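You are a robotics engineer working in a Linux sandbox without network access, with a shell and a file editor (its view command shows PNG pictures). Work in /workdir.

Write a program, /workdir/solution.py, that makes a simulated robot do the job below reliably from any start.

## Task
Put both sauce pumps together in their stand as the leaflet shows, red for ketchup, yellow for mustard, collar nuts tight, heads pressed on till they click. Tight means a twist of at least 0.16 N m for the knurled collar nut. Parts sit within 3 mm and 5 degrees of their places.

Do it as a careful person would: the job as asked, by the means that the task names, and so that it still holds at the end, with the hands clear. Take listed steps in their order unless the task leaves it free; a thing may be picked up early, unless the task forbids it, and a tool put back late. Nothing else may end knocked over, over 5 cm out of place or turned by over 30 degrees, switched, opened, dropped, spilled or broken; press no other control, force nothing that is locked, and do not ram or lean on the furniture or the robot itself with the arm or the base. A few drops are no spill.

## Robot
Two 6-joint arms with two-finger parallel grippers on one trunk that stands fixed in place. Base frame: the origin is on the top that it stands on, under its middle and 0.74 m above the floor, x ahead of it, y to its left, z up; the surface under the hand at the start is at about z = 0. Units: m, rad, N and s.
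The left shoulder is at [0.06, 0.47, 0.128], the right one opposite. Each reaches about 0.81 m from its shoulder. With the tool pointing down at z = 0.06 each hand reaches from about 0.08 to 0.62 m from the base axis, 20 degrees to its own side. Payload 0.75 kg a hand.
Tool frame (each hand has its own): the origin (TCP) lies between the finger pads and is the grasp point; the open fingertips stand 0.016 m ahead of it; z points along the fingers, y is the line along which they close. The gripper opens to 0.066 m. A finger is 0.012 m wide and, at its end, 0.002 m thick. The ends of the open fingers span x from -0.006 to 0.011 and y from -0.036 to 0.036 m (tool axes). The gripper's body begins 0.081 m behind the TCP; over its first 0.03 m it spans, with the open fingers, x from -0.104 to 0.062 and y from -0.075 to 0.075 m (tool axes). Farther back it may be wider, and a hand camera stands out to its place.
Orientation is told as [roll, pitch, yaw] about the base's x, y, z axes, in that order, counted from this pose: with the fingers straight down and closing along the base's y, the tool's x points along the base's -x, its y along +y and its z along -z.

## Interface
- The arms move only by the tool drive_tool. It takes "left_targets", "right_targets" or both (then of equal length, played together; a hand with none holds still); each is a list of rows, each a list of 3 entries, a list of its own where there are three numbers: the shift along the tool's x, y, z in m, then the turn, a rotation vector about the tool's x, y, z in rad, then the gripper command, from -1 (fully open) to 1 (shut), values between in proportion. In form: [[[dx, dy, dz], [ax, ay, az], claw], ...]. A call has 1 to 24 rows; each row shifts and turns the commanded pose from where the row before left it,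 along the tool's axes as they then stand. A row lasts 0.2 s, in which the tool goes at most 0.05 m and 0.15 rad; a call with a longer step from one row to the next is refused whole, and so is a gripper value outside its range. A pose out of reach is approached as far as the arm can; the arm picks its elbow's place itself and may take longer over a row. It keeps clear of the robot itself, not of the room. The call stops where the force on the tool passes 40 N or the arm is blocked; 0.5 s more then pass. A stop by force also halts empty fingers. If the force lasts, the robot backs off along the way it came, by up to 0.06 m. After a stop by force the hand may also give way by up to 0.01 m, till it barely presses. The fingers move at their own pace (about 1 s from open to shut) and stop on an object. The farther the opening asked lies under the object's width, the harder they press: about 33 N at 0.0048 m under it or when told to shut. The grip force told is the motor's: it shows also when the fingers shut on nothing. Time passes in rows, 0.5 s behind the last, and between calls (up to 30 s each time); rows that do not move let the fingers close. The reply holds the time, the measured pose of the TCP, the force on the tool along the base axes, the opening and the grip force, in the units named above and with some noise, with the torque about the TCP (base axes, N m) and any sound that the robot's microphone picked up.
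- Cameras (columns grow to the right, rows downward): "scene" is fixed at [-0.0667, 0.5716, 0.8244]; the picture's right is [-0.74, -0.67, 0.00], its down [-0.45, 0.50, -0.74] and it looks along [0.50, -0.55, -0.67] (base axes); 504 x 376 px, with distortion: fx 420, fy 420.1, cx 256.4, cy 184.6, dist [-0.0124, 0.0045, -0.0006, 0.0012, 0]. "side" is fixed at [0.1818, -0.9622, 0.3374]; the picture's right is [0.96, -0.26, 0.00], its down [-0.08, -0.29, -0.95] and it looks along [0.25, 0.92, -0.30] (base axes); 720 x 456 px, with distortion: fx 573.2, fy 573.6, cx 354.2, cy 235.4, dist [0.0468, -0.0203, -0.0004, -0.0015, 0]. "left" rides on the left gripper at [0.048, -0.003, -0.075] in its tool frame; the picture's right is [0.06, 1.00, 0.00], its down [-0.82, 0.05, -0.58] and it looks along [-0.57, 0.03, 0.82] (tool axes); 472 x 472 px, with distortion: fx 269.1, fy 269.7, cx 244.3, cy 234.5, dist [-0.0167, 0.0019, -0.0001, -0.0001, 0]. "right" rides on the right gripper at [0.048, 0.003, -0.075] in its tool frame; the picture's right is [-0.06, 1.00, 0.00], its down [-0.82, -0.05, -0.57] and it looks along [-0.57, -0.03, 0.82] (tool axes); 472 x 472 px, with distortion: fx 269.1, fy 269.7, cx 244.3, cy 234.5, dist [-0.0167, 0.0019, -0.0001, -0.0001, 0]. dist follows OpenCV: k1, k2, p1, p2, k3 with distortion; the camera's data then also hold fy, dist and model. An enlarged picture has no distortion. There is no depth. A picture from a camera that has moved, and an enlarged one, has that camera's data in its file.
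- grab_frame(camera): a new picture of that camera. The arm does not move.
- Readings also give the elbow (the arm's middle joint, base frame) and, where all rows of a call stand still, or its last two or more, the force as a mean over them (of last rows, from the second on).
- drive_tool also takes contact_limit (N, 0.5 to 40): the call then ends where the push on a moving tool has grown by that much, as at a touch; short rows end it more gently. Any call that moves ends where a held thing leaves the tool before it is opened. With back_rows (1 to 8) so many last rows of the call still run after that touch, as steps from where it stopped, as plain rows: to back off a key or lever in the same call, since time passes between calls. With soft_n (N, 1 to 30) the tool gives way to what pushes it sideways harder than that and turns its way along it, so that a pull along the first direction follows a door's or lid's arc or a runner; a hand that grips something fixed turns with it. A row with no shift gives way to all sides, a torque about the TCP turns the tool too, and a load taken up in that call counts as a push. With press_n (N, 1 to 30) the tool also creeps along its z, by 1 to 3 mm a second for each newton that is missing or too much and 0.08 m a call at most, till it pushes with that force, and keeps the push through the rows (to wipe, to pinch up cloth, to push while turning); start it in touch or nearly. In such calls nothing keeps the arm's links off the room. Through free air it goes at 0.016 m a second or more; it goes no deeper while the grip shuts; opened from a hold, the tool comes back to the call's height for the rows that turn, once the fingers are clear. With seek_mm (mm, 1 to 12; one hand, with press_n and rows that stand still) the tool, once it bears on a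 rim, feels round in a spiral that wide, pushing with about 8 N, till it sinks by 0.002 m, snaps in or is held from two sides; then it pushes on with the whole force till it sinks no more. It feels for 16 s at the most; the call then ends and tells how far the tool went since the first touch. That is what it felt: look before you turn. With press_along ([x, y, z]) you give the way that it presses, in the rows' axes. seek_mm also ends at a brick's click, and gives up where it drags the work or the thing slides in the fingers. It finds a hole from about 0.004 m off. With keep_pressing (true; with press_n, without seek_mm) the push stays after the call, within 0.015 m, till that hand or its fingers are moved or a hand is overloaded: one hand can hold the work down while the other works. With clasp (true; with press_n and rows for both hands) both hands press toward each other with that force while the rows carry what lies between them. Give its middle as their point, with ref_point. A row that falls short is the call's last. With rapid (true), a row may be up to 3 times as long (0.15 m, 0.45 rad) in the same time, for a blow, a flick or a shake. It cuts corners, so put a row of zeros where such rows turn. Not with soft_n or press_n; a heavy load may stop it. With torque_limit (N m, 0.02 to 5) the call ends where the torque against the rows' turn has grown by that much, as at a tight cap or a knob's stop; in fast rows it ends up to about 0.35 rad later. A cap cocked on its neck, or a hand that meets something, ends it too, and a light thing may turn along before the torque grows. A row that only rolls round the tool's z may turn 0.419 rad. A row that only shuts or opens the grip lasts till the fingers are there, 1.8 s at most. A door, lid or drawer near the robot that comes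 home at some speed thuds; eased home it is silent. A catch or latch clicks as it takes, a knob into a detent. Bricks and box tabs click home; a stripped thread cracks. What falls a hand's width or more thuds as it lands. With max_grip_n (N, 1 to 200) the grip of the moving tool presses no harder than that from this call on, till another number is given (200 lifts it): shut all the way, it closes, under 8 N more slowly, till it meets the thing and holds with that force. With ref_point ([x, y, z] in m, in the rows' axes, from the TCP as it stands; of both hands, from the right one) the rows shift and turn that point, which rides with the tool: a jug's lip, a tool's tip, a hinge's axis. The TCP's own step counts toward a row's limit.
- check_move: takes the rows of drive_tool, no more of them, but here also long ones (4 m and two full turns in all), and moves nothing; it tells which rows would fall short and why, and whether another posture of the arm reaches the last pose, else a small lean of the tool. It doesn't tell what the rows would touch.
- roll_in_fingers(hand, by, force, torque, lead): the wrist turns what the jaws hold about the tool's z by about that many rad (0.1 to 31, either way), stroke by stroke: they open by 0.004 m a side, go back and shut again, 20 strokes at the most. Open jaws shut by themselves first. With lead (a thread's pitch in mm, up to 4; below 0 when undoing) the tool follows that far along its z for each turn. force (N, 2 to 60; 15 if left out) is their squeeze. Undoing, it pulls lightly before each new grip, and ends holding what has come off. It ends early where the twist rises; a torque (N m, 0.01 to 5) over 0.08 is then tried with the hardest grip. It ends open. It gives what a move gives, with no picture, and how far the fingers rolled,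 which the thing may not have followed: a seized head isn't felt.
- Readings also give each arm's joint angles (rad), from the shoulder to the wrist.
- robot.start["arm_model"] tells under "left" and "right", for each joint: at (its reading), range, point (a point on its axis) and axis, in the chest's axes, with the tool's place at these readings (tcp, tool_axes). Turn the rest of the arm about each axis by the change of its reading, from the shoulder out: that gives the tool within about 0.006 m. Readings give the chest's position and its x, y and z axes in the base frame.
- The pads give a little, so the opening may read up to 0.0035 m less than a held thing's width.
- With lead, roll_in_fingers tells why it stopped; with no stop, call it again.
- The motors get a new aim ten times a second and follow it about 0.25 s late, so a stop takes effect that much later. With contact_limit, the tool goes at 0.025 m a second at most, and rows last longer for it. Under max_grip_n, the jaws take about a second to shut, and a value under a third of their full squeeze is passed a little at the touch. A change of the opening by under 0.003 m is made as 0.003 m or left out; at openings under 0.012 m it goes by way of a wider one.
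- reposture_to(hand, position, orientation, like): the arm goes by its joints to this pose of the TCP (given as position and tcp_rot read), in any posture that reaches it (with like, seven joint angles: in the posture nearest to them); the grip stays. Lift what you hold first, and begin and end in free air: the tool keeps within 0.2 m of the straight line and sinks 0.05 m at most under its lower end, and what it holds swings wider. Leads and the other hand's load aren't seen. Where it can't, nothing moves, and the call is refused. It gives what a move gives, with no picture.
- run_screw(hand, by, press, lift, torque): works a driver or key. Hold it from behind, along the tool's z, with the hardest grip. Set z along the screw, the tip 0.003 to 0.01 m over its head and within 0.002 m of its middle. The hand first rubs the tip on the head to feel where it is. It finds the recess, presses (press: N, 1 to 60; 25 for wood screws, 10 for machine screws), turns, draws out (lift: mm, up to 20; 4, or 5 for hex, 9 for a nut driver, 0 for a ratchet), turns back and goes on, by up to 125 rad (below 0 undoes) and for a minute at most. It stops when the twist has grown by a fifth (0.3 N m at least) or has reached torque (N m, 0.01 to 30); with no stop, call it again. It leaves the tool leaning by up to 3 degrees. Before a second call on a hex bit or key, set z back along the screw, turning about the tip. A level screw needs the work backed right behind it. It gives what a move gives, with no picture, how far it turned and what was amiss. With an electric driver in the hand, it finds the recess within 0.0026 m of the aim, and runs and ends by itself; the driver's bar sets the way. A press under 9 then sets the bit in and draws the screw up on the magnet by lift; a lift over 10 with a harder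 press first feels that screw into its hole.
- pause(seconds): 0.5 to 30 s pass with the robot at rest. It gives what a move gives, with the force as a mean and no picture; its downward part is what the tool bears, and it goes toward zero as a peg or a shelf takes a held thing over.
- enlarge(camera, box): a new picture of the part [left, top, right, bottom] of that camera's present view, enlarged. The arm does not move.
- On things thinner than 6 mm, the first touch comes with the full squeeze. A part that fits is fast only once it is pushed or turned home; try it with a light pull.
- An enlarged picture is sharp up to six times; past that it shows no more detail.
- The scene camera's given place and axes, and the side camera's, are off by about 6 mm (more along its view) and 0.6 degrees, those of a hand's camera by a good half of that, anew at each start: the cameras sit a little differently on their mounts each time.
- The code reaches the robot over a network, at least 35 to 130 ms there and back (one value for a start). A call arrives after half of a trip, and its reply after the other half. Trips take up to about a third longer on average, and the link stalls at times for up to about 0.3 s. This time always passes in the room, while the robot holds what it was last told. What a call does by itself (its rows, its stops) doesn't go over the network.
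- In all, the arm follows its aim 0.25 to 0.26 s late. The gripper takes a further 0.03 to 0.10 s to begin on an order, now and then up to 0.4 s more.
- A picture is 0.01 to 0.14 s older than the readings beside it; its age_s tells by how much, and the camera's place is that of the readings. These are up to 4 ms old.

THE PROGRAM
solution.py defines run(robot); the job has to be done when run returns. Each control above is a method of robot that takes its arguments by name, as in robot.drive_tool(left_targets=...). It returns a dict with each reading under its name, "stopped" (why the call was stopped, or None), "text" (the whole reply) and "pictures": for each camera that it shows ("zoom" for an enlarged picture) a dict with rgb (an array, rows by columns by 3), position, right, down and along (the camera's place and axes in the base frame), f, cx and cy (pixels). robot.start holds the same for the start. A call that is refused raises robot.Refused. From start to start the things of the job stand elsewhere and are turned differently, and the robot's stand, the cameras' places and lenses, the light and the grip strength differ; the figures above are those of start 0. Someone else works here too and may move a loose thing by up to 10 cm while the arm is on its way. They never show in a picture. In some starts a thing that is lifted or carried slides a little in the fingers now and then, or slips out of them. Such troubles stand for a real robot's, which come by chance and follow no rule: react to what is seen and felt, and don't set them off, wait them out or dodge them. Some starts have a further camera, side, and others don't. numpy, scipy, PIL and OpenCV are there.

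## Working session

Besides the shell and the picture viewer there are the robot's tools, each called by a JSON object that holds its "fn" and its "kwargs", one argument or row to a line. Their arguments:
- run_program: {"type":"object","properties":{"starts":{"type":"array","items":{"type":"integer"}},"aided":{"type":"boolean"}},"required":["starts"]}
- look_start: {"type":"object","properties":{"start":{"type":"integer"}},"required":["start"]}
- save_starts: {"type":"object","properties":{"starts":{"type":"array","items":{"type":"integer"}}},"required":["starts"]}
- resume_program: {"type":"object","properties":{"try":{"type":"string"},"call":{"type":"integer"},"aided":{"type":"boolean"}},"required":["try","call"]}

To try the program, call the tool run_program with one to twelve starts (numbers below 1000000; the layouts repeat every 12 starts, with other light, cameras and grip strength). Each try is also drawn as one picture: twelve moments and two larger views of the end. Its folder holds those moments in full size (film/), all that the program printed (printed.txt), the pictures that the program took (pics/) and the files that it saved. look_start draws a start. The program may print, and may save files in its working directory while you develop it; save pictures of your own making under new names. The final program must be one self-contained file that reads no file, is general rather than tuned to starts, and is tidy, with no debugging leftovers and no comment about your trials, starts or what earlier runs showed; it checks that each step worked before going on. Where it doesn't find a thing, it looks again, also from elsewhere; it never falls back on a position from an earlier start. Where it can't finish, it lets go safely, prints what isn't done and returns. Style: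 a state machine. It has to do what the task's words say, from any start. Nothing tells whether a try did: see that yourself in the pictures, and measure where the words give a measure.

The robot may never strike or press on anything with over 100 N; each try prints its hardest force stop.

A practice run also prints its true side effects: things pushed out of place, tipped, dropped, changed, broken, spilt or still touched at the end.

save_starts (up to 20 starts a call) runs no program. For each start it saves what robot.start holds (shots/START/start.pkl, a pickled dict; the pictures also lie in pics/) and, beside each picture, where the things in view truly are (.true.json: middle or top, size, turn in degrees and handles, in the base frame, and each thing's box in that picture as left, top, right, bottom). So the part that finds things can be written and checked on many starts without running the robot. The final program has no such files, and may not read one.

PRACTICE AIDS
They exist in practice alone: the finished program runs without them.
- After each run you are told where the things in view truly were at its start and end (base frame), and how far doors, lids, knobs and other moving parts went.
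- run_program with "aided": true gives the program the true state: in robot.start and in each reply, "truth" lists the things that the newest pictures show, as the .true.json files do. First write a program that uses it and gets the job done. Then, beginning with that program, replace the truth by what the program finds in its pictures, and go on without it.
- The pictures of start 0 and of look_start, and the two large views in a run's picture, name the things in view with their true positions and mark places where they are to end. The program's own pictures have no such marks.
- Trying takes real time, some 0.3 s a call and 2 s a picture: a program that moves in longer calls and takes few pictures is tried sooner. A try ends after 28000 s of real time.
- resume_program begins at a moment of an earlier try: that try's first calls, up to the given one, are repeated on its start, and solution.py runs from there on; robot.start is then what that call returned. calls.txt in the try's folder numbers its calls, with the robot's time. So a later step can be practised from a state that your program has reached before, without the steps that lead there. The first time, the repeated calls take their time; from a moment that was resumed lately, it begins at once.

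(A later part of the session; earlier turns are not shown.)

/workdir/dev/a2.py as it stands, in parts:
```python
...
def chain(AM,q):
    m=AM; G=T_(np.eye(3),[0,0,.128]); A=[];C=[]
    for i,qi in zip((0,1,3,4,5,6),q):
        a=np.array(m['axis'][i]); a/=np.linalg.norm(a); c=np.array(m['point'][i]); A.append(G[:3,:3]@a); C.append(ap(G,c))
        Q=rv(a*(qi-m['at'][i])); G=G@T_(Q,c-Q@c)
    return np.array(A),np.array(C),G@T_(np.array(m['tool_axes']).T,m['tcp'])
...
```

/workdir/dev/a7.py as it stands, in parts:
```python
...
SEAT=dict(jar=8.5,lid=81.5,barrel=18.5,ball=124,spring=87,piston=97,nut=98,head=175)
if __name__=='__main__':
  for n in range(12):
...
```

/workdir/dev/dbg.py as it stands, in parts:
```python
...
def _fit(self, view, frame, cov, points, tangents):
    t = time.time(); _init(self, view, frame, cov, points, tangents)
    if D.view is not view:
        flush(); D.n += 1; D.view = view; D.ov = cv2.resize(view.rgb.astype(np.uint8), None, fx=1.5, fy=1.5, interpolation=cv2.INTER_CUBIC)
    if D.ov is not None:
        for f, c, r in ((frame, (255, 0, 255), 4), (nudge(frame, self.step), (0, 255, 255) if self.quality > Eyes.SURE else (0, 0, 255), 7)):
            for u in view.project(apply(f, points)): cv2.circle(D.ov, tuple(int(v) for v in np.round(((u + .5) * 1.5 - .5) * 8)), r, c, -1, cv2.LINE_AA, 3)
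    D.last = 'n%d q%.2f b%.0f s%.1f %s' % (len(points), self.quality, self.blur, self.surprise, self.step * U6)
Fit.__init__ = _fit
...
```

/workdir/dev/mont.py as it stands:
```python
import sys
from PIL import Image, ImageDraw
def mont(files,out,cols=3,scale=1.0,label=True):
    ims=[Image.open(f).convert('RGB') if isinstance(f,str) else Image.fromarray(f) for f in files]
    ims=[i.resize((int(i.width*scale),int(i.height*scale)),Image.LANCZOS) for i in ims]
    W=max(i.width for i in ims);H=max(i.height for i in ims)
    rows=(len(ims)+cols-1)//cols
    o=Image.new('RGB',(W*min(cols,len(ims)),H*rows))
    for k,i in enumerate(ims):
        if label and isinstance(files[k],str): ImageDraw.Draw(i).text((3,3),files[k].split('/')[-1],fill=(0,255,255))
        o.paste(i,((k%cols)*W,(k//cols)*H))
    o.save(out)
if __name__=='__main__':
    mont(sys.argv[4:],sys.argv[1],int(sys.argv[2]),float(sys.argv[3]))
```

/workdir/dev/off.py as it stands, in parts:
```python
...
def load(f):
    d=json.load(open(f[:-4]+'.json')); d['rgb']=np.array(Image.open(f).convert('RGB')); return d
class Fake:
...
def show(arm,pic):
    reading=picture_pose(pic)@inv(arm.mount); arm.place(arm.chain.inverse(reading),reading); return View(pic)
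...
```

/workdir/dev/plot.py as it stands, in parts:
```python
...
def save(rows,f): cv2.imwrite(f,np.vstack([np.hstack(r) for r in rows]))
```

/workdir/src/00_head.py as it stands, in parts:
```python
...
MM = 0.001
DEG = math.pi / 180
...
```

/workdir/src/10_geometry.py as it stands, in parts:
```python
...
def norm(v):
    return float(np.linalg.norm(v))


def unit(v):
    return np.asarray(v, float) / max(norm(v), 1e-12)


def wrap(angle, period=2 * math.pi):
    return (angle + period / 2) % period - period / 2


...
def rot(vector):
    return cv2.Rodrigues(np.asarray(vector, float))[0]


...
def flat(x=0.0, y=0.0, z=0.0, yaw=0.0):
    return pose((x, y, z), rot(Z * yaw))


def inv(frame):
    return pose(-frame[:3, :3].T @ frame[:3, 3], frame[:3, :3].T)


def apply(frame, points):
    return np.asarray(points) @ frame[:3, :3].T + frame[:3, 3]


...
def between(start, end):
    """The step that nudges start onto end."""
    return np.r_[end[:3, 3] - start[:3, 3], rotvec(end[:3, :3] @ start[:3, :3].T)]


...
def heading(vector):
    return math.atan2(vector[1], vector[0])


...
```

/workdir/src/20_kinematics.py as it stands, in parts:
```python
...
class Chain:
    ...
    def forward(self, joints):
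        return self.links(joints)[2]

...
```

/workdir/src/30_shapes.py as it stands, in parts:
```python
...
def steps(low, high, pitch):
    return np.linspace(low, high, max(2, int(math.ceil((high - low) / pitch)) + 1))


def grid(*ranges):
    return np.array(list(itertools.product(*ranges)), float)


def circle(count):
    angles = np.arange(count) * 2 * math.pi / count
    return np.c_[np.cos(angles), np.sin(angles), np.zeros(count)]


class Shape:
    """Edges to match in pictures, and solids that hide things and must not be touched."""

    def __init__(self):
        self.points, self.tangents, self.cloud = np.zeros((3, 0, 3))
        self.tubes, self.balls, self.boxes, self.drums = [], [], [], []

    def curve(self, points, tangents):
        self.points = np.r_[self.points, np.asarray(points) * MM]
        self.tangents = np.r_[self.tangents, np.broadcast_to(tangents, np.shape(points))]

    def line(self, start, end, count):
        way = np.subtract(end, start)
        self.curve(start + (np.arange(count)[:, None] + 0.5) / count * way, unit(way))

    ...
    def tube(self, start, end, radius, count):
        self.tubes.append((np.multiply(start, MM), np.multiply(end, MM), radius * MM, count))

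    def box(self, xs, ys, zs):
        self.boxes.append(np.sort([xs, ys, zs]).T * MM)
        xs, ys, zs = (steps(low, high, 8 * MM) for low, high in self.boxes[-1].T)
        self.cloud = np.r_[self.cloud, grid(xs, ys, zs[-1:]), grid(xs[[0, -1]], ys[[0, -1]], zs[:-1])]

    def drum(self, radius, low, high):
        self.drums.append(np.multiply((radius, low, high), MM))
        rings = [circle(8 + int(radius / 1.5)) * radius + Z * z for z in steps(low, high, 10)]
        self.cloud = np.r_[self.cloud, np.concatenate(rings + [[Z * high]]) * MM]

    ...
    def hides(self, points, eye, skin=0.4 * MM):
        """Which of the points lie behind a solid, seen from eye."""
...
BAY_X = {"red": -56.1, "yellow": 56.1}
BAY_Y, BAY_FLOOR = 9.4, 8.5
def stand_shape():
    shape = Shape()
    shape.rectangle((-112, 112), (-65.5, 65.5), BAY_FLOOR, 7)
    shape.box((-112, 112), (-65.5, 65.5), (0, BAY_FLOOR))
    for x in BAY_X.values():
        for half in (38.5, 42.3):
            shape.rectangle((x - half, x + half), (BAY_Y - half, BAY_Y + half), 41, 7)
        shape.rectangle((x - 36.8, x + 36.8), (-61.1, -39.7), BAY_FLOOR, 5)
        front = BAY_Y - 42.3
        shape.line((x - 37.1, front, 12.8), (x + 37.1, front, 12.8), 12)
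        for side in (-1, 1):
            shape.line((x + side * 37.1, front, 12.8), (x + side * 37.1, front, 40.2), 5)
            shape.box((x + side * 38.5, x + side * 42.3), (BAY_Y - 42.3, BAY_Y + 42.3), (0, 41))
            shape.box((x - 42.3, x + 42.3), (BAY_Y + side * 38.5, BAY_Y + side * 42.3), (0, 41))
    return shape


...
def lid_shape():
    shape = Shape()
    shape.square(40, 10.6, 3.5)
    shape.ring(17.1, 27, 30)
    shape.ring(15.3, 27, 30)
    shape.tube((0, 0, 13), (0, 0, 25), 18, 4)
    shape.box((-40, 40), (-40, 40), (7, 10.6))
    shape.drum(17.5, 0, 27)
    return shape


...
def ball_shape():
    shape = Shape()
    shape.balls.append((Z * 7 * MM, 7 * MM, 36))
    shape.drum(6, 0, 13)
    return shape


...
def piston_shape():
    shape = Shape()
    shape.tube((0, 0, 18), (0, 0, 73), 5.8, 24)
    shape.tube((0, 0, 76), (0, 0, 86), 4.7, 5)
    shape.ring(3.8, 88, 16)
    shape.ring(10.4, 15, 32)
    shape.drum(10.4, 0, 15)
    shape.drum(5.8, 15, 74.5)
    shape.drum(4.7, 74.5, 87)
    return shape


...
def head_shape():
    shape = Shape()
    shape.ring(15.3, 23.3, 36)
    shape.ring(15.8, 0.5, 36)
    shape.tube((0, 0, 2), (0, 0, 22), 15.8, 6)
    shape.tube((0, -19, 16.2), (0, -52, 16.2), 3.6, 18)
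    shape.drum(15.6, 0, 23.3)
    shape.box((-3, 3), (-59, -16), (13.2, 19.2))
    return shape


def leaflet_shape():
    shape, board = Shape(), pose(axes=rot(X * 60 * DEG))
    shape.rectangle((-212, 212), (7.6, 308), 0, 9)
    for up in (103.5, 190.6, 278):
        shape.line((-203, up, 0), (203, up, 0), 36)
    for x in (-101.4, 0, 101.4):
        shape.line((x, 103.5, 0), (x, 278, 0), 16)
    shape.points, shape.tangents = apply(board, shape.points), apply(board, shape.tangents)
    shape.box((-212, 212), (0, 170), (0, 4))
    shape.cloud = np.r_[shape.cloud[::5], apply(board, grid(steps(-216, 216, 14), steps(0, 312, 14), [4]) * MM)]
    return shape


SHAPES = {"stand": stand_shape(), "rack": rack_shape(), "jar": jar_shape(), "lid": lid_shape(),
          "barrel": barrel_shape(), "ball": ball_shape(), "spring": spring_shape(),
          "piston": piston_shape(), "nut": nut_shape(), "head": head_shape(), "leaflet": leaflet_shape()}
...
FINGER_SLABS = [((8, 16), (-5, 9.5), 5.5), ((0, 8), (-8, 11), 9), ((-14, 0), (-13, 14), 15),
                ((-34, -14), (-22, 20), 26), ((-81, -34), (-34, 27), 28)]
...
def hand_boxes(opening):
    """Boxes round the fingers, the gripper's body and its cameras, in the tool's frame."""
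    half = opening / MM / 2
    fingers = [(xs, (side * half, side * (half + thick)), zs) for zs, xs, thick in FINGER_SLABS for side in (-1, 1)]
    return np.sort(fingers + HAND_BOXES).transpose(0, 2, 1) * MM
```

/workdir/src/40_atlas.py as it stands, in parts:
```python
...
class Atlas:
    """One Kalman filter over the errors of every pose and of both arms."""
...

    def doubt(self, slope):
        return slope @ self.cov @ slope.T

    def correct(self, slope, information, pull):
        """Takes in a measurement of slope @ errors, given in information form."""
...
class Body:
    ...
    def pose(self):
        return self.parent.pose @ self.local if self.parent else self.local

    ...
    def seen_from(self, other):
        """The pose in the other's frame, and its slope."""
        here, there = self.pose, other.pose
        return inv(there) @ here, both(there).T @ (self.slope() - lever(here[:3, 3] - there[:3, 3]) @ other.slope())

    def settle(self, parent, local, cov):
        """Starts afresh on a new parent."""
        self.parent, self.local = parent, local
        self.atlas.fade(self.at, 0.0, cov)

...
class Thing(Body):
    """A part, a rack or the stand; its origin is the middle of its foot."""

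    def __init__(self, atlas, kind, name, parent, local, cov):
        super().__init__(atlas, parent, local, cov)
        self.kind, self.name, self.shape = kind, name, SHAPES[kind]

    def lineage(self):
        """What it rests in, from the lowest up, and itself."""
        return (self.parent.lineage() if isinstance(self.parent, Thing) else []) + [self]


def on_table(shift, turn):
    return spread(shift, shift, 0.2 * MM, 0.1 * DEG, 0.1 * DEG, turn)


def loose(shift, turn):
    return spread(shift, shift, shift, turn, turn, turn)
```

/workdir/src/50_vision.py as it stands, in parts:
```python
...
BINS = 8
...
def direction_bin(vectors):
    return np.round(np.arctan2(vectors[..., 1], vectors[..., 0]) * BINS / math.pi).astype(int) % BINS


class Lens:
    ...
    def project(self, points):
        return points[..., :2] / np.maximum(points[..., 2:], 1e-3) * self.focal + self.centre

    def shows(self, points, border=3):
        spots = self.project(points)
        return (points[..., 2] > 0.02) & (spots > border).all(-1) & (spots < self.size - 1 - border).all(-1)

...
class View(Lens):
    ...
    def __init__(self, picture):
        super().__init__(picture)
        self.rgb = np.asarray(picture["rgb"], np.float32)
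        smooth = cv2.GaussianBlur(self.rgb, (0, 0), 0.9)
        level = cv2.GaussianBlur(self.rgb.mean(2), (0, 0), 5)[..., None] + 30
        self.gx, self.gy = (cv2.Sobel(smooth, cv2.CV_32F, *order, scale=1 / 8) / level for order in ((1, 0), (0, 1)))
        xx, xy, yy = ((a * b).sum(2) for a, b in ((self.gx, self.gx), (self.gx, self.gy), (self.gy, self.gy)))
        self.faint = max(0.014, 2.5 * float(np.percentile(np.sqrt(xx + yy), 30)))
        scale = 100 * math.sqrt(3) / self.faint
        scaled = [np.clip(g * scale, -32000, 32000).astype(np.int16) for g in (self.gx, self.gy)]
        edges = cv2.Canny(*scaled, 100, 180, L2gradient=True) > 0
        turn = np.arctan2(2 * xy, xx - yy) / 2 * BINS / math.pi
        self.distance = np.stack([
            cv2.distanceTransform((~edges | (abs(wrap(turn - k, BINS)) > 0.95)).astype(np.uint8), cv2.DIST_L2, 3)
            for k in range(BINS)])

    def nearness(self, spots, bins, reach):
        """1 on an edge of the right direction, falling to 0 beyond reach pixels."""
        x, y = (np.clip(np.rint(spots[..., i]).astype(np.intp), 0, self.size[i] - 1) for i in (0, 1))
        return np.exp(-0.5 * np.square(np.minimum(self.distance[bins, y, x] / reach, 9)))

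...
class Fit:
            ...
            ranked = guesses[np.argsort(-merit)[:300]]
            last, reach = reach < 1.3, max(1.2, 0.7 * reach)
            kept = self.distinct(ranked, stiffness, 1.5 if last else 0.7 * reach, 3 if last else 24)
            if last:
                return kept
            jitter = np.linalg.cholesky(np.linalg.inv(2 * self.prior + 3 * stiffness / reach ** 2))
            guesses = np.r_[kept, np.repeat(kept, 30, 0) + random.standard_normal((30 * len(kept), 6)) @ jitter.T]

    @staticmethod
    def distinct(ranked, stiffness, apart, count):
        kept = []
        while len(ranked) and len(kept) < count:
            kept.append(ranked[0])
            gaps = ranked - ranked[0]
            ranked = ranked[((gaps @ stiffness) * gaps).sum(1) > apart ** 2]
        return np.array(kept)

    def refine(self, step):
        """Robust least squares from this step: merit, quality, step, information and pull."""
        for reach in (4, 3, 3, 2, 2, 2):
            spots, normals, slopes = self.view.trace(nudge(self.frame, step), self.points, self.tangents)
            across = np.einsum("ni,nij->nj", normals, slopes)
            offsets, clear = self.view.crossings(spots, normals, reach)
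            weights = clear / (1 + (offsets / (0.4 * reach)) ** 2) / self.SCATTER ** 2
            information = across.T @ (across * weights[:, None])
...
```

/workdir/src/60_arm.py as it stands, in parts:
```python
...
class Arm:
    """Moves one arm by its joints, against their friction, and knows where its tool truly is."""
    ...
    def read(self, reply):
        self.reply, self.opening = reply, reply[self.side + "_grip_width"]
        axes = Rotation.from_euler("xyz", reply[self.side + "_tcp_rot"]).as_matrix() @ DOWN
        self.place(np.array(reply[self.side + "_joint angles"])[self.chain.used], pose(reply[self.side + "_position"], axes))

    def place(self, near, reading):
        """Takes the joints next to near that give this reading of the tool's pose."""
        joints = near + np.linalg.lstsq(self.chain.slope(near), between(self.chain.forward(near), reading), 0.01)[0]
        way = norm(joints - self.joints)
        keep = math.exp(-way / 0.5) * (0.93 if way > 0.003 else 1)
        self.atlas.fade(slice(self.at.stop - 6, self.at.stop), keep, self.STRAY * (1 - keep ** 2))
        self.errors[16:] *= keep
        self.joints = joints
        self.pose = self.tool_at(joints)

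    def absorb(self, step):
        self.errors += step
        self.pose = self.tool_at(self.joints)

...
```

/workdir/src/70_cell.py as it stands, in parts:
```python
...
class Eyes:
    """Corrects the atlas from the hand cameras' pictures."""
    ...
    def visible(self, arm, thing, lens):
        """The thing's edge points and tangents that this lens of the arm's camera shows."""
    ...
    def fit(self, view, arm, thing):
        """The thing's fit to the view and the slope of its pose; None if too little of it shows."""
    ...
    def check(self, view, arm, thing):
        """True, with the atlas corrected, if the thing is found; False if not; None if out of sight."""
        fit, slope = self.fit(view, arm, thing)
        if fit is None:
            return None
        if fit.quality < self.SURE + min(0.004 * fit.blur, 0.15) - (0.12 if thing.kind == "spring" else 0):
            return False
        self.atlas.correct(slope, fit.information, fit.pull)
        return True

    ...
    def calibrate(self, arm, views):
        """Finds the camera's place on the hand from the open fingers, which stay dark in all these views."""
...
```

View /workdir/v/a.png

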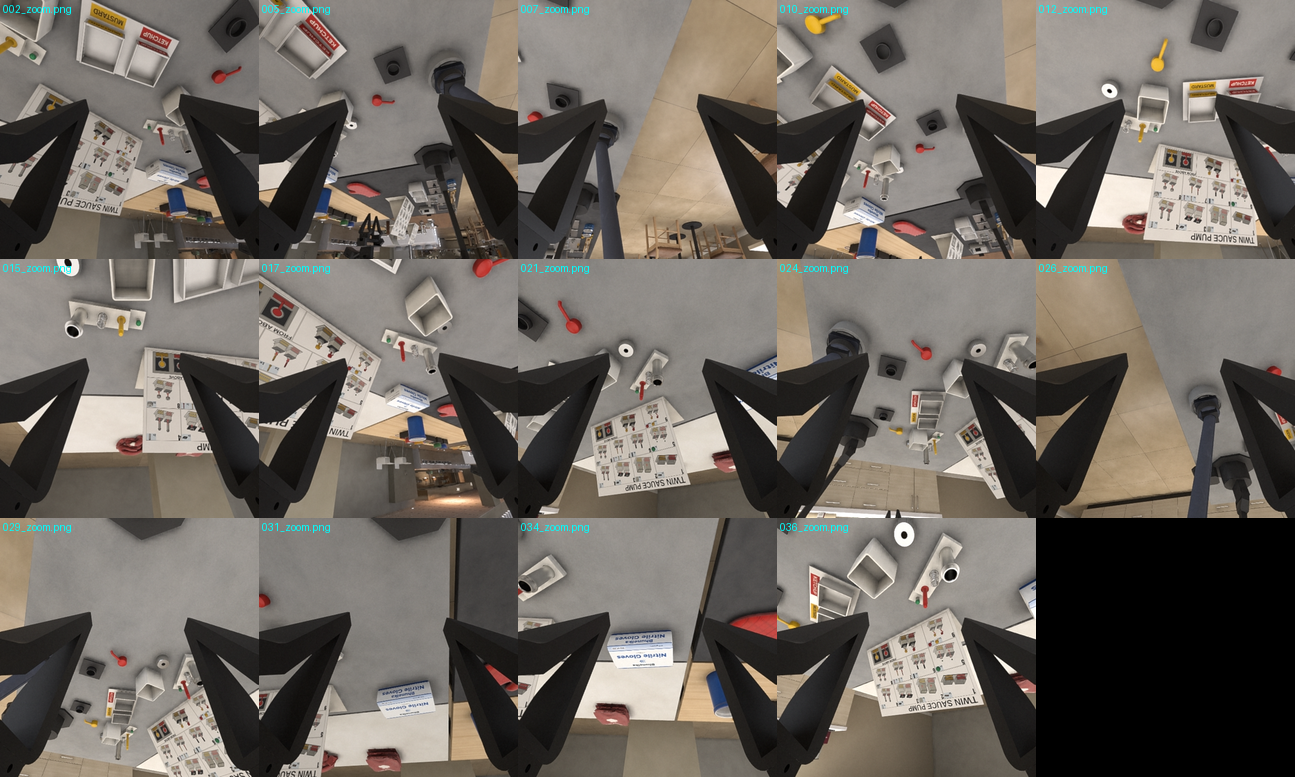

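View /workdir/v/b.png

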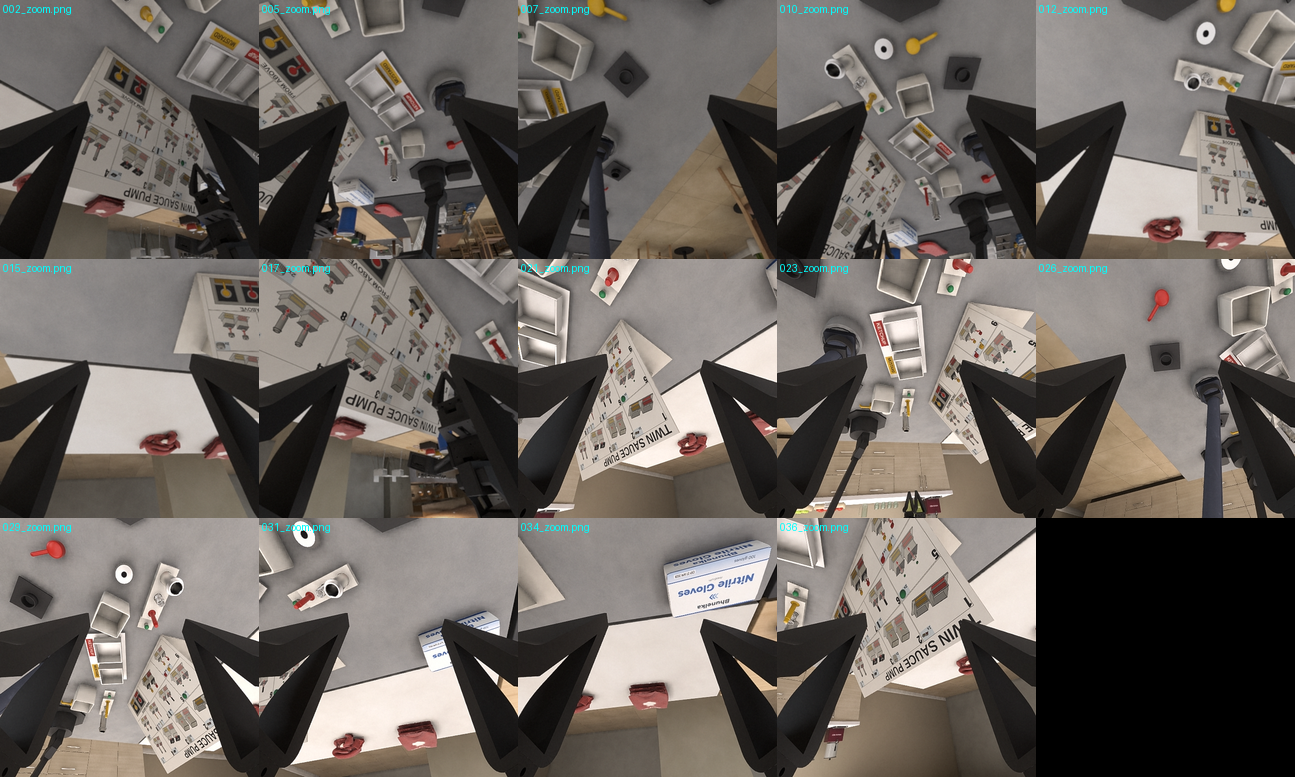

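```bash
cd /workdir && python3 - <<'E'
p='src/30_shapes.py'; s=open(p).read()
s=s.replace('''    """Edges to match in pictures, and solids that hide things and must not be touched."""

    def __init__(self):
        self.points, self.tangents, self.cloud = np.zeros((3, 0, 3))
        self.tubes, self.balls, self.boxes, self.drums = [], [], [], []
''','''    """Edges and coloured spots to match in pictures, and solids that hide things and must not be touched."""

    def __init__(self):
        self.points, self.tangents, self.cloud = np.zeros((3, 0, 3))
        self.tubes, self.balls, self.boxes, self.drums, self.spots = [], [], [], [], []

    def paint(self, colour, points):
        """Marks points of this colour; None stands for the pump's own."""
        self.spots += [(np.multiply(point, MM), colour) for point in points]
''')
s=s.replace('''    for x in BAY_X.values():
        for half''','''    for colour, x in BAY_X.items():
        shape.paint(colour, grid((x - 28, x, x + 28), (-56, -45), [BAY_FLOOR]))
        for half''')
s=s.replace('''    shape.box((-40, 40), (-40, 40), (7, 10.6))''','''    shape.paint("dark", grid((-30, 30), (-30, 30), [10.6]))
    shape.box((-40, 40), (-40, 40), (7, 10.6))''')
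s=s.replace('''    shape.drum(6, 0, 13)''','''    shape.paint("green", [(0, 0, 13)])
    shape.drum(6, 0, 13)''')
s=s.replace('''    shape.drum(10.4, 0, 15)''','''    shape.paint(None, [(0, 0, 87)])
    shape.drum(10.4, 0, 15)''')
s=s.replace('''    shape.tube((0, -19, 16.2), (0, -52, 16.2), 3.6, 18)
    shape.drum(15.6, 0, 23.3)
    shape.box((-3, 3), (-59, -16), (13.2, 19.2))''','''    shape.tube((0, -19, 16), (0, -50, 16), 4.5, 18)
    shape.paint(None, [*(circle(4) * 9 + Z * 23.3), *grid([0], (-24, -34, -44, -52), [20])])
    shape.drum(15.6, 0, 23.3)
    shape.box((-4, 4), (-59, -16), (12, 20))''')
open(p,'w').write(s)

p='src/40_atlas.py'; s=open(p).read()
s=s.replace('''    def doubt(self, slope):''','''    def save(self):
        return self.cov.copy(), [dict(vars(member)) for member in self.members]

    def restore(self, saved):
        self.cov = saved[0].copy()
        for member, state in zip(self.members, saved[1]):
            vars(member).update(state)

    def doubt(self, slope):''')
s=s.replace('''    def __init__(self, atlas, kind, name, parent, local, cov):
        super().__init__(atlas, parent, local, cov)
        self.kind, self.name, self.shape = kind, name, SHAPES[kind]
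''','''    def __init__(self, atlas, kind, colour=None, parent=None, local=np.eye(4), cov=np.zeros((6, 6))):
        super().__init__(atlas, parent, local, cov)
        self.kind, self.colour, self.shape = kind, colour, SHAPES[kind]

    def __str__(self):
        return f"the {self.colour} pump's {self.kind}" if self.colour else f"the {self.kind}"
''')
s+='''
    def family(self):
        """Itself and all that rests in it."""
        return [member for member in self.atlas.members if isinstance(member, Thing) and self in member.lineage()]
''' if False else ''
s=s.replace('''else []) + [self]
''','''else []) + [self]

    def family(self):
        """Itself and all that rests in it."""
        return [thing for thing in self.atlas.members if isinstance(thing, Thing) and self in thing.lineage()]
''')
open(p,'w').write(s)

p='src/50_vision.py'; s=open(p).read()
s=s.replace('''    def nearness(self, spots, bins, reach):
        """1 on an edge of the right direction, falling to 0 beyond reach pixels."""
        x, y = (np.clip(np.rint(spots[..., i]).astype(np.intp), 0, self.size[i] - 1) for i in (0, 1))
        return''','''        red, green, blue = smooth.transpose(2, 0, 1) + 4
        table = np.median(smooth[:self.size[1] // 3].sum(2))
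        self.colours = {"red": (red > 1.6 * green) & (red > 1.6 * blue),
                        "yellow": (green > 1.9 * blue) & (red > green) & (red < 1.6 * green),
                        "green": (green > 1.25 * red) & (green > 1.1 * blue),
                        "dark": smooth.sum(2) < 0.75 * table}

    def pixels(self, spots):
        return tuple(np.clip(np.rint(spots[..., i]).astype(np.intp), 0, self.size[i] - 1) for i in (1, 0))

    def nearness(self, spots, bins, reach):
        """1 on an edge of the right direction, falling to 0 beyond reach pixels."""
        y, x = self.pixels(spots)
        return''').replace('''            for k in range(BINS)])

        red''','''            for k in range(BINS)])
        red''')
open(p,'w').write(s)

p='src/60_arm.py'; s=open(p).read()
s=s.replace('''        joints = near + np.linalg.lstsq(self.chain.slope(near), between(self.chain.forward(near), reading), 0.01)[0]
        way = norm(joints - self.joints)
''','''        self.stand_at(near + np.linalg.lstsq(self.chain.slope(near), between(self.chain.forward(near), reading), 0.01)[0])

    def stand_at(self, joints):
        """Reckons with these joint readings; the part of the error that goes with the posture fades."""
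        way = norm(joints - self.joints)
''')
s=s.replace("        self.errors[16:] *= keep\n","        self.errors = np.r_[self.errors[:16], self.errors[16:] * keep]\n")
s=s.replace("        self.errors += step\n","        self.errors = self.errors + step\n")
open(p,'w').write(s)
E
cat > src/75_finder.py <<'E'
# ---------------------------------------------------------------- finding things on the table

class Shot(NamedTuple):
    """A whole picture, and the joint readings that it was taken at."""
    arm: Arm
    joints: np.ndarray
    view: View


class Template:
    """The level edges and the coloured spots of a thing and its load, as they show from above."""

    def __init__(self, root):
        family = [(thing, inv(root.pose) @ thing.pose) for thing in root.family()]

        def open_above(points):
            return ~np.any([thing.shape.hides(apply(inv(at), points), apply(inv(at), Z * 3)) for thing, at in family], 0)

        points = np.concatenate([apply(at, thing.shape.points) for thing, at in family])
        tangents = np.concatenate([thing.shape.tangents @ at[:3, :3].T for thing, at in family])
        kept = np.flatnonzero(open_above(points) & (abs(tangents[:, 2]) < 0.1) & (points[:, 2] > 2 * MM))
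        kept = kept[::1 + len(kept) // 70]
        self.points, self.tangents = points[kept], tangents[kept]
        spots = [(apply(at, point), colour or thing.colour) for thing, at in family for point, colour in thing.shape.spots]
        self.spots = [(point, colour) for point, colour in spots if open_above(point[None])[0]]
        self.radius = max(norm(point[:2]) for point in [*self.points, *(point for point, _ in self.spots)])
        self.cell = max(3 * MM, self.radius / 25)
        period = {"jar": math.pi / 2, "lid": math.pi / 2, "nut": 0.01}.get(root.kind, 2 * math.pi)
        self.yaws = steps(0, period, 1.5 * self.cell / self.radius)[:-1]

    def match(self, view, camera, free, centre, reach):
        """The best few scores and poses on the table within reach of centre; only free pixels count."""
        rim, half = math.ceil(self.radius / self.cell) + 1, math.ceil(reach / self.cell)
        line = np.arange(-half - rim, half + rim + 1) * self.cell
        cells = np.stack(np.meshgrid(line + centre[0], line + centre[1], [0.0], indexing="ij"), -1)[:, :, 0]
        planes, layers = {}, {}

        def plane(height):
            if height not in planes:
                points = apply(inv(camera), cells + Z * height).astype(np.float32)
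                spots = view.project(points)
                planes[height] = points, spots, view.shows(points) & free[view.pixels(spots)]
            return planes[height]

        def layer(height, channel):
            points, spots, usable = plane(height)
            if isinstance(channel, str):
                return cv2.blur((view.colours[channel][view.pixels(spots)] & usable).astype(np.float32), (3, 3))
            along = (rot(Z * channel * math.pi / BINS) @ X) @ camera[:3, :3]
            across = (along[:2] * points[..., 2:] - points[..., :2] * along[2])[..., ::-1] * (-1, 1)
            near = view.nearness(spots, direction_bin(across), 0.8 * self.cell * view.focal / abs(points[..., 2]))
            near = (near * usable).astype(np.float32)
            return near - cv2.blur(near, (9, 9))

        def mean(marks):
            total = np.zeros((2 * half + 1, 2 * half + 1), np.float32)
            for point, channel in marks:
                key = round(point[2] / self.cell) * self.cell, channel
                if key not in layers:
                    layers[key] = layer(*key)
                i, j = rim + np.rint(point[:2] / self.cell).astype(int)
                total += layers[key][i:i + len(total), j:j + len(total)]
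            return total / max(len(marks), 1)

        scores = []
        for turn in (rot(Z * yaw) for yaw in self.yaws):
            edges = mean(list(zip(self.points @ turn.T, direction_bin(self.tangents @ turn.T))))
            scores.append(edges + 0.4 * mean([(turn @ point, colour) for point, colour in self.spots]))
        best, turns, found = np.max(scores, 0), np.argmax(scores, 0), []
        for _ in range(3):
            i, j = np.unravel_index(best.argmax(), best.shape)
            found.append((float(best[i, j]), flat(*cells[i + rim, j + rim], self.yaws[turns[i, j]])))
            best[max(i - 6, 0):i + 7, max(j - 6, 0):j + 7] = -1
        return found


class Finder:
    """Finds a thing in some shots; it counts as found only where two of them agree on it."""

    def __init__(self, eyes):
        self.eyes, self.atlas = eyes, eyes.atlas

    def free_pixels(self, shot):
        """The pixels that neither a known thing nor a finger covers."""
        arm, free = shot.arm, np.ones(shot.view.size[::-1], np.uint8)
        fingers = hand_boxes(Arm.OPEN)[:2 * len(FINGER_SLABS)]
        clouds = [apply(thing.pose, thing.shape.cloud) for thing in self.eyes.things]
        for cloud in clouds + [apply(arm.pose, grid(*box.T)) for box in fingers]:
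            spots = shot.view.project(apply(inv(arm.camera.pose), cloud)).clip(-5000, 5000)
            cv2.fillConvexPoly(free, cv2.convexHull(spots.astype(np.int32)), 0)
        return free > 0

    def guesses(self, template, shots, near):
        found = []
        for shot in shots:
            shot.arm.stand_at(shot.joints)
            camera = shot.arm.camera.pose
            centre, reach = near or (camera[:3, 3] + 0.3 * camera[:3, 2], 0.33 + template.radius)
            matches = template.match(shot.view, camera, self.free_pixels(shot), centre, reach)
            found += [(score, shot, frame) for score, frame in matches if score > 0.15]
        return sorted(found, key=lambda guess: -guess[0])[:10]

    def painted(self, template, thing, shot):
        """The share of the thing's spots that have their colour in this shot."""
        frame = inv(shot.arm.camera.pose) @ thing.pose
        return np.mean([shot.view.colours[colour][shot.view.pixels(shot.view.project(apply(frame, point)))]
                        for point, colour in template.spots] or [1])

    def confirm(self, template, thing, first, shots):
        """Fits the thing where the template matched in the first shot, then checks it in the others."""
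        first.arm.stand_at(first.joints)
        frame, slope = thing.seen_from(first.arm.camera)
        sight, up = unit(frame[:3, 3]), frame[:3, 2]
        matched = np.zeros((6, 6))
        matched[:3, :3] = (np.eye(3) - np.outer(sight, sight)) / (1.2 * template.cell) ** 2
        matched[3:, 3:] = np.outer(up, up) / (4 * DEG) ** 2
        self.atlas.correct(slope, matched, np.zeros(6))
        if not self.eyes.check(first.view, first.arm, thing) or self.painted(template, thing, first) < 0.55:
            return False

        def shown(shot):
            shot.arm.stand_at(shot.joints)
            return len(self.eyes.visible(shot.arm, thing, shot.view)[0])

        others = sorted((shot for shot in shots if shot is not first), key=shown, reverse=True)
        votes = [self.eyes.check(shot.view, shot.arm, thing) for shot in others if shown(shot)]
        return votes.count(True) > votes.count(False) / 2

    def find(self, thing, shots, near=None):
        """Looks for a thing that stands on the table, anywhere or within near = (centre, reach)."""
        family, template = thing.family(), Template(thing)
        self.eyes.things[:] = [other for other in self.eyes.things if other not in family]
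        saved, now = self.atlas.save(), {shot.arm: shot.arm.joints for shot in shots}
        for _, shot, frame in self.guesses(template, shots, near):
            thing.settle(None, frame, on_table(0.1, 30 * DEG))
            self.eyes.things += family
            if self.confirm(template, thing, shot, shots):
                for arm, joints in now.items():
                    arm.stand_at(joints)
                return True
            del self.eyes.things[-len(family):]
            self.atlas.restore(saved)
        self.atlas.restore(saved)
        return False
E
cat > dev/a10.py <<'E'
exec(open('/workdir/dev/off.py').read())
RACKED = {"barrel": (-66, 5), "spring": (-16, 5), "piston": (30, 5), "ball": (74, 15)}
V=len(sys.argv)>2
if V:
    _ef=Eyes.fit
    def ef(s,view,arm,thing):
        r=_ef(s,view,arm,thing)
        if r[0]: print('     ',view.name,thing.kind,'n%d q%.2f b%.0f s%.1f'%(len(r[0].points),r[0].quality,r[0].blur,r[0].surprise))
        return r
    Eyes.fit=ef
    _g=Finder.guesses
    def g(s,*a):
        r=_g(s,*a); print('  guesses',[(round(x[0],2),x[1].view.name,np.round(x[2][:2,3],3).tolist()) for x in r[:5]]); return r
    Finder.guesses=g
def survey(n):
    d=f'/workdir/runs/018_start{n}'; fs=sorted(glob.glob(d+'/pics/*_zoom.png')); T=pickle.load(open(d+'/truth.pkl','rb'))
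    atlas=Atlas(); things=[]; eyes=Eyes(atlas,things); fin=Finder(eyes); arms={s:Arm(Fake(n),atlas,s) for s in('left','right')}; shots=[]
    truth={(t['name'],tuple(t['centre'])):t for _,l in T for t in l}
    for i,(f,(side,_)) in enumerate(zip(fs,T)):
        if i%7==6: continue
        v=show(arms[side],load(f)); v.name=f[-12:-9]; shots.append(Shot(arms[side],arms[side].joints,v))
    cal=[eyes.calibrate(a,[s.view for s in shots if s.arm is a]) for a in arms.values()]
    want=[Thing(atlas,'stand'),Thing(atlas,'leaflet')]
    for k in('rack','head','lid','jar','nut'):
        for c in('red','yellow'):
            want.append(Thing(atlas,k,c))
            if k=='rack':
                for p,(x,z) in RACKED.items(): Thing(atlas,p,c,want[-1],flat(x*MM,0,z*MM),loose(.5*MM,1*DEG))
    t0=time.time(); ok={}
    for t in want:
        if V: print(t)
        ok[t]=fin.find(t,shots)
    out=''
    for t in want:
        if not ok[t]: out+=f' {t.kind}:MISSING'; continue
        p=apply(t.pose,dict(head=(0,-.0215,0),leaflet=(0,.1,0)).get(t.kind,(0,0,0)))
        c=[x for x in truth.values() if x['name'].split()[-1]==t.kind]
        e=min(c,key=lambda x:norm(p[:2]-x['centre'][:2])) if c else None
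        out+=' %s %s'%(t.kind[:2],'?' if e is None else '%.0f/%.0f'%(norm(p[:2]-e['centre'][:2])*1e3,wrap(heading(t.pose[:3,0])/DEG-e['yaw'],dict(jar=90,lid=90,nut=1e-3).get(t.kind,360))))
    print(n,cal,'%.0fs'%(time.time()-t0),out,flush=True)
    return atlas,arms,things,want
if __name__=='__main__':
    for n in sys.argv[1].split(','): survey(int(n))
E
export OMP_NUM_THREADS=1 OPENBLAS_NUM_THREADS=1; (python3 dev/a10.py 0,1,2,3,4,5 > /tmp/a.txt 2>&1 &  python3 dev/a10.py 6,7,8,9,10,11 > /tmp/b.txt 2>&1; wait); cat /tmp/a.txt /tmp/b.txt
```

```text
0 [True, True] 28s  st 4/0 leaflet:MISSING ra ? ra ? he 5/2 he 660/-7 li 4/0 li 5/0 ja 4/0 jar:MISSING nu 5/0 nu 3/0
1 [True, True] 26s  st 6/-0 leaflet:MISSING ra ? ra ? he 6/2 he 676/-11 li 6/-0 li 3/-1 ja 8/-1 jar:MISSING nu 7/-0 nu 419/0
2 [True, True] 29s  st 1/0 leaflet:MISSING ra ? ra ? he 3/2 he 562/22 li 4/0 li 3/-0 ja 2/-0 jar:MISSING nu 3/-0 nu 2/-0
3 [True, True] 25s  st 2/-1 le ? ra ? ra ? he 8/-1 he 587/-29 li 3/-1 li 9/-1 ja 2/-1 ja 6/-1 nu 2/0 nu 7/0
4 [True, True] 26s  st 3/-1 leaflet:MISSING ra ? ra ? he 4/2 he 666/-44 li 2/-1 li 6/-1 ja 5/-0 jar:MISSING nu 4/-0 nu 400/-0
5 [True, True] 23s  st 7/1 leaflet:MISSING ra ? ra ? he 2/3 he 459/15 li 4/0 li 7/1 ja 5/1 ja 4/1 nu 4/-0 nu 401/-0
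6 [True, True] 28s  st 7/1 leaflet:MISSING ra ? ra ? he 5/3 he 638/-30 li 6/0 li 7/1 ja 7/0 jar:MISSING nu 5/0 nu 7/0
7 [True, True] 27s  st 3/-0 leaflet:MISSING ra ? ra ? he 2/4 he 636/-16 li 2/-1 li 4/-1 ja 3/-0 jar:MISSING nu 5/0 nu 1/-0
8 [True, True] 27s  st 3/0 le ? ra ? ra ? he 5/0 he 671/1 li 4/0 li 5/0 ja 2/1 jar:MISSING nu 5/0 nu 1/-0
9 [True, True] 27s  st 5/0 le ? ra ? ra ? he 6/3 he 493/19 li 2/1 li 4/1 ja 5/1 ja 4/1 nu 3/0 nu 7/0
10 [True, True] 25s  st 4/-0 leaflet:MISSING ra ? ra ? he 2/3 he 611/-9 li 5/0 li 4/-0 ja 4/-1 ja 2/-0 nu 5/-0 nu 2/0
11 [True, True] 23s  st 12/0 le ? ra ? ra ? he 10/2 he 517/14 li 13/-0 li 10/0 ja 12/0 jar:MISSING nu 10/-0 nu 13/-0
```

```bash
cd /workdir && python3 dev/a10.py 1 v 2>&1 | cut -c1-230 | awk '/^the/{k++} k==2||k>=9' | head -120
```

```text
the leaflet
  guesses [(0.45, '026', [-0.28, 0.011]), (0.39, '026', [-0.28, -0.062]), (0.34, '026', [-0.28, 0.124]), (0.34, '007', [-0.277, 0.064]), (0.31, '007', [-0.277, -0.009])]
      026 leaflet n269 q0.60 b12 s5.2
      007 leaflet n268 q0.18 b3 s2.1
      026 leaflet n299 q0.56 b11 s5.2
      007 leaflet n236 q0.17 b3 s2.0
      026 leaflet n236 q0.68 b14 s6.1
      007 leaflet n285 q0.18 b3 s2.2
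      007 leaflet n280 q0.18 b11 s1.6
      007 leaflet n259 q0.18 b11 s1.4
      007 leaflet n271 q0.16 b12 s1.6
      021 leaflet n316 q0.28 b6 s1.3
      005 leaflet n228 q0.37 b16 s0.5
      015 leaflet n235 q0.43 b16 s1.6
      005 leaflet n278 q0.30 b15 s0.6
the red pump's jar
  guesses [(0.42, '012', [0.395, -0.393]), (0.4, '010', [0.205, -0.307]), (0.38, '005', [0.191, -0.058]), (0.37, '012', [0.218, -0.318]), (0.37, '015', [0.392, -0.394])]
      012 jar n186 q0.83 b3 s1.3
      024 jar n210 q0.84 b1 s1.8
      029 jar n210 q0.85 b1 s1.7
      002 jar n198 q0.74 b2 s0.9
      015 jar n183 q0.78 b1 s0.9
      010 jar n136 q0.76 b1 s0.9
the yellow pump's jar
  guesses [(0.39, '010', [0.205, -0.307]), (0.36, '002', [0.216, -0.071]), (0.35, '012', [0.218, -0.318]), (0.35, '010', [0.19, -0.079]), (0.35, '005', [0.191, -0.058])]
      010 jar n183 q0.44 b3 s0.7
      002 jar n168 q0.41 b3 s1.1
      012 jar n198 q0.43 b3 s1.2
      010 jar n210 q0.52 b2 s1.6
      005 jar n210 q0.18 b1 s1.8
      002 jar n208 q0.17 b2 s3.5
      029 jar n197 q0.00 b1 s0.1
      024 jar n196 q0.00 b1 s0.0
      007 jar n94 q0.19 b2 s1.6
      012 jar n19 q0.00 b1 s0.0
      021 jar n15 q0.00 b2 s0.0
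      005 jar n210 q0.42 b3 s0.8
      021 jar n166 q0.46 b4 s2.4
      029 jar n210 q0.49 b2 s1.6
      026 jar n198 q0.40 b4 s0.7
      026 jar n178 q0.44 b4 s0.5
      007 jar n185 q0.37 b4 s0.6
the red pump's nut
  guesses [(0.58, '015', [0.422, -0.53]), (0.56, '021', [0.363, 0.1]), (0.48, '024', [0.362, 0.101]), (0.45, '029', [0.363, 0.101]), (0.43, '005', [0.362, 0.101])]
      015 nut n92 q0.82 b3 s0.7
      021 nut n92 q0.81 b2 s0.6
      005 nut n92 q0.77 b1 s0.5
      010 nut n92 q0.66 b1 s0.4
      024 nut n92 q0.70 b1 s0.7
      029 nut n92 q0.72 b1 s0.8
the yellow pump's nut
  guesses [(0.58, '015', [0.422, -0.53]), (0.25, '034', [0.69, 0.361]), (0.24, '015', [0.632, -0.242]), (0.23, '034', [0.696, 0.265]), (0.21, '002', [0.69, -0.086])]
      015 nut n92 q0.82 b3 s0.7
      034 nut n92 q0.68 b2 s0.2
      002 nut n92 q0.52 b1 s2.1
      010 nut n92 q0.47 b1 s2.6
      031 nut n92 q0.55 b1 s0.4
      021 nut n18 q0.44 b1 s1.7
1 [True, True] 24s  st 6/-0 leaflet:MISSING ra ? ra ? he 6/2 he 676/-11 li 6/-0 li 3/-1 ja 8/-1 jar:MISSING nu 7/-0 nu 419/0
```

```bash
cd /workdir && cat > dev/a11.py <<'E'
exec(open('/workdir/dev/a10.py').read().split("if __name__")[0])
atlas,arms,things,want=survey(9); L=want[1]; print(L.pose[:3,3],heading(L.pose[:3,0])/DEG)
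fs=sorted(glob.glob('/workdir/runs/018_start9/pics/*_zoom.png')); out=[]
for i,side in((0,'right'),(13,'left')):
    v=show(arms[side],load(fs[i])); xs,us=np.meshgrid(np.arange(-250,250),np.arange(330,-20,-1))
    P=apply(inv(arms[side].camera.pose)@L.pose@pose(axes=rot(X*60*DEG)),np.stack([xs,us,0*xs],-1)*MM)
    im=cv2.remap(v.rgb,v.project(P).astype(np.float32),None,cv2.INTER_CUBIC).clip(0,255).astype(np.uint8)
    for x in range(-250,250,50): cv2.putText(im,str(x),(x+250,10),0,.3,(0,255,255)); cv2.line(im,(x+250,12),(x+250,18),(0,255,255))
    for u in range(0,330,50): cv2.putText(im,str(u),(0,330-u),0,.3,(0,255,255)); cv2.line(im,(20,330-u),(28,330-u),(0,255,255))
    out.append(im)
mont(out,'/workdir/v/a.png',2,1.3)
E
python3 dev/a11.py
```

```text
9 [True, True] 21s  st 5/0 le ? ra ? ra ? he 6/3 he 493/19 li 2/1 li 4/1 ja 5/1 ja 4/1 nu 3/0 nu 7/0
[ 0.5 -0.2  0. ] -94.02327936450854
```

View /workdir/v/a.png

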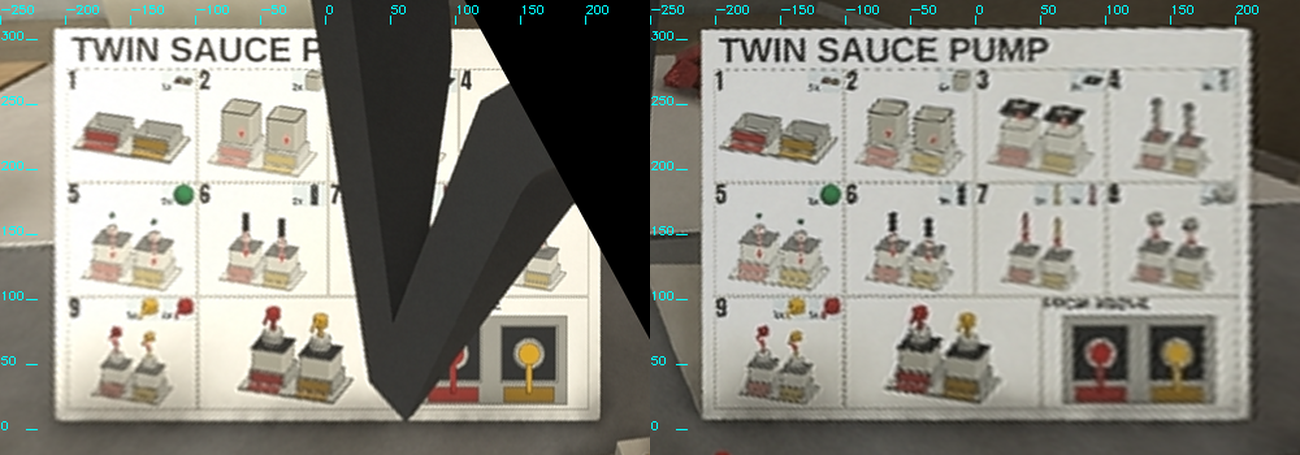

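```bash
cd /workdir && python3 - <<'E'
p='src/30_shapes.py'; s=open(p).read()
s=s.replace('''    shape.box((-212, 212), (0, 170), (0, 4))''','''    shape.paint("red", apply(board, [(95, 58, 0), (95, 27, 0), (-60, 30, 0), (-42, 86, 0), (-178, 220, 0)]))
    shape.paint("yellow", apply(board, [(155, 58, 0), (155, 27, 0), (-8, 28, 0), (-6, 82, 0), (-137, 212, 0)]))
    shape.box((-212, 212), (0, 170), (0, 4))''')
open(p,'w').write(s)
p='src/75_finder.py'; s=open(p).read()
s=s.replace("        return free > 0\n","        return cv2.erode(free, np.ones((5, 5))) > 0\n")
s=s.replace('''                return cv2.blur((view.colours[channel][view.pixels(spots)] & usable).astype(np.float32), (3, 3))''','''                painted = view.colours[channel][view.pixels(spots)] & usable
                return np.minimum(2 * cv2.blur(painted.astype(np.float32), (3, 3)), 1)''')
a=s.index("    def painted(self"); b=s.index("    def confirm(")
s=s[:a]+'''    @staticmethod
    def painted(template, thing, shot):
        """The share of the thing's spots that have their colour in this shot."""
        frame, view = inv(shot.arm.camera.pose) @ thing.pose, shot.view
        around = grid((-1.5, 0, 1.5), (-1.5, 0, 1.5))
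        return np.mean([view.colours[colour][view.pixels(view.project(apply(frame, point)) + around)].any()
                        for point, colour in template.spots] or [1])

'''+s[b:]
s=s.replace('''        if not self.eyes.check(first.view, first.arm, thing) or self.painted(template, thing, first) < 0.55:
            return False
''','''        quality = self.eyes.check(first.view, first.arm, thing)
        if not quality or self.painted(template, thing, first) < 0.45:
            return False
''')
s=s.replace('''        return votes.count(True) > votes.count(False) / 2
''','''        agreed = [vote for vote in votes if vote]
        return len(agreed) > votes.count(0) / 2 and quality + max(agreed) > (1.15 if template.spots else 1.35)
''')
open(p,'w').write(s)
p='src/70_cell.py'; s=open(p).read()
s=s.replace('''"""True, with the atlas corrected, if the thing is found; False if not; None if out of sight."""''','''"""The fit's quality, with the atlas corrected, if the thing is found; 0 if not; None if out of sight."""''')
s=s.replace('''            return False
        self.atlas.correct(slope, fit.information, fit.pull)
        return True''','''            return 0
        self.atlas.correct(slope, fit.information, fit.pull)
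        return fit.quality''')
open(p,'w').write(s)
E
sed -i "s/if x\['name'\].split()\[-1\]==t.kind\]/if x['name'].split()[-1]==t.kind and not(t.kind=='head' and t.colour=='yellow')]/" dev/a10.py
export OMP_NUM_THREADS=1 OPENBLAS_NUM_THREADS=1; (python3 dev/a10.py 0,1,2,3,4,5 > /tmp/a.txt 2>&1 &  python3 dev/a10.py 6,7,8,9,10,11 > /tmp/b.txt 2>&1; wait); cat /tmp/a.txt /tmp/b.txt
```

```text
0 [True, True] 28s  st 4/1 le ? ra ? ra ? he 6/2 he ? li 4/0 li 5/0 ja 5/1 ja 4/0 nu 6/0 nu 3/0
1 [True, True] 30s  st 6/-0 leaflet:MISSING ra ? ra ? he 5/2 he ? li 5/-0 li 3/-1 ja 7/-1 ja 5/-2 nu 7/0 nut:MISSING
2 [True, True] 28s  st 1/0 le ? ra ? ra ? he 3/2 he ? li 3/-0 li 4/1 ja 2/0 jar:MISSING nu 3/0 nu 2/-0
3 [True, True] 26s  st 3/-1 le ? ra ? ra ? he 8/-1 he ? li 3/-1 li 9/-1 ja 2/-0 ja 6/-1 nu 2/-0 nu 7/0
4 [True, True] 28s  st 3/-1 le ? ra ? ra ? he 4/2 he ? li 2/-1 li 5/-1 ja 5/-1 ja 5/-1 nu 4/-0 nut:MISSING
5 [True, True] 26s  st 8/1 le ? ra ? ra ? he 3/4 he ? li 4/0 li 8/1 ja 6/1 ja 11/1 nu 5/-0 nu 12/0
6 [True, True] 29s  st 8/1 le ? ra ? ra ? he 7/3 he ? li 7/0 li 8/1 ja 9/0 jar:MISSING nu 9/0 nu 7/-0
7 [True, True] 30s  st 3/-0 leaflet:MISSING ra ? ra ? he 2/4 he ? li 2/-1 li 4/-1 ja 3/-0 jar:MISSING nu 5/0 nu 1/-0
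8 [True, True] 29s  st 3/0 le ? ra ? ra ? he 5/0 he ? li 4/0 li 5/0 ja 2/1 jar:MISSING nu 4/0 nu 1/0
9 [True, True] 27s  st 5/0 le ? ra ? ra ? he 6/2 he ? li 2/1 li 4/1 ja 5/1 ja 4/1 nu 3/-0 nu 7/0
10 [True, True] 26s  st 3/-0 le ? ra ? ra ? he 2/3 he ? li 4/-0 li 4/0 ja 3/-1 ja 2/0 nu 2/-0 nu 4/-0
11 [True, True] 26s  st 8/1 le ? ra ? ra ? he 5/3 he ? li 9/0 li 8/1 ja 10/0 ja 10/0 nu 7/0 nu 11/-0
```

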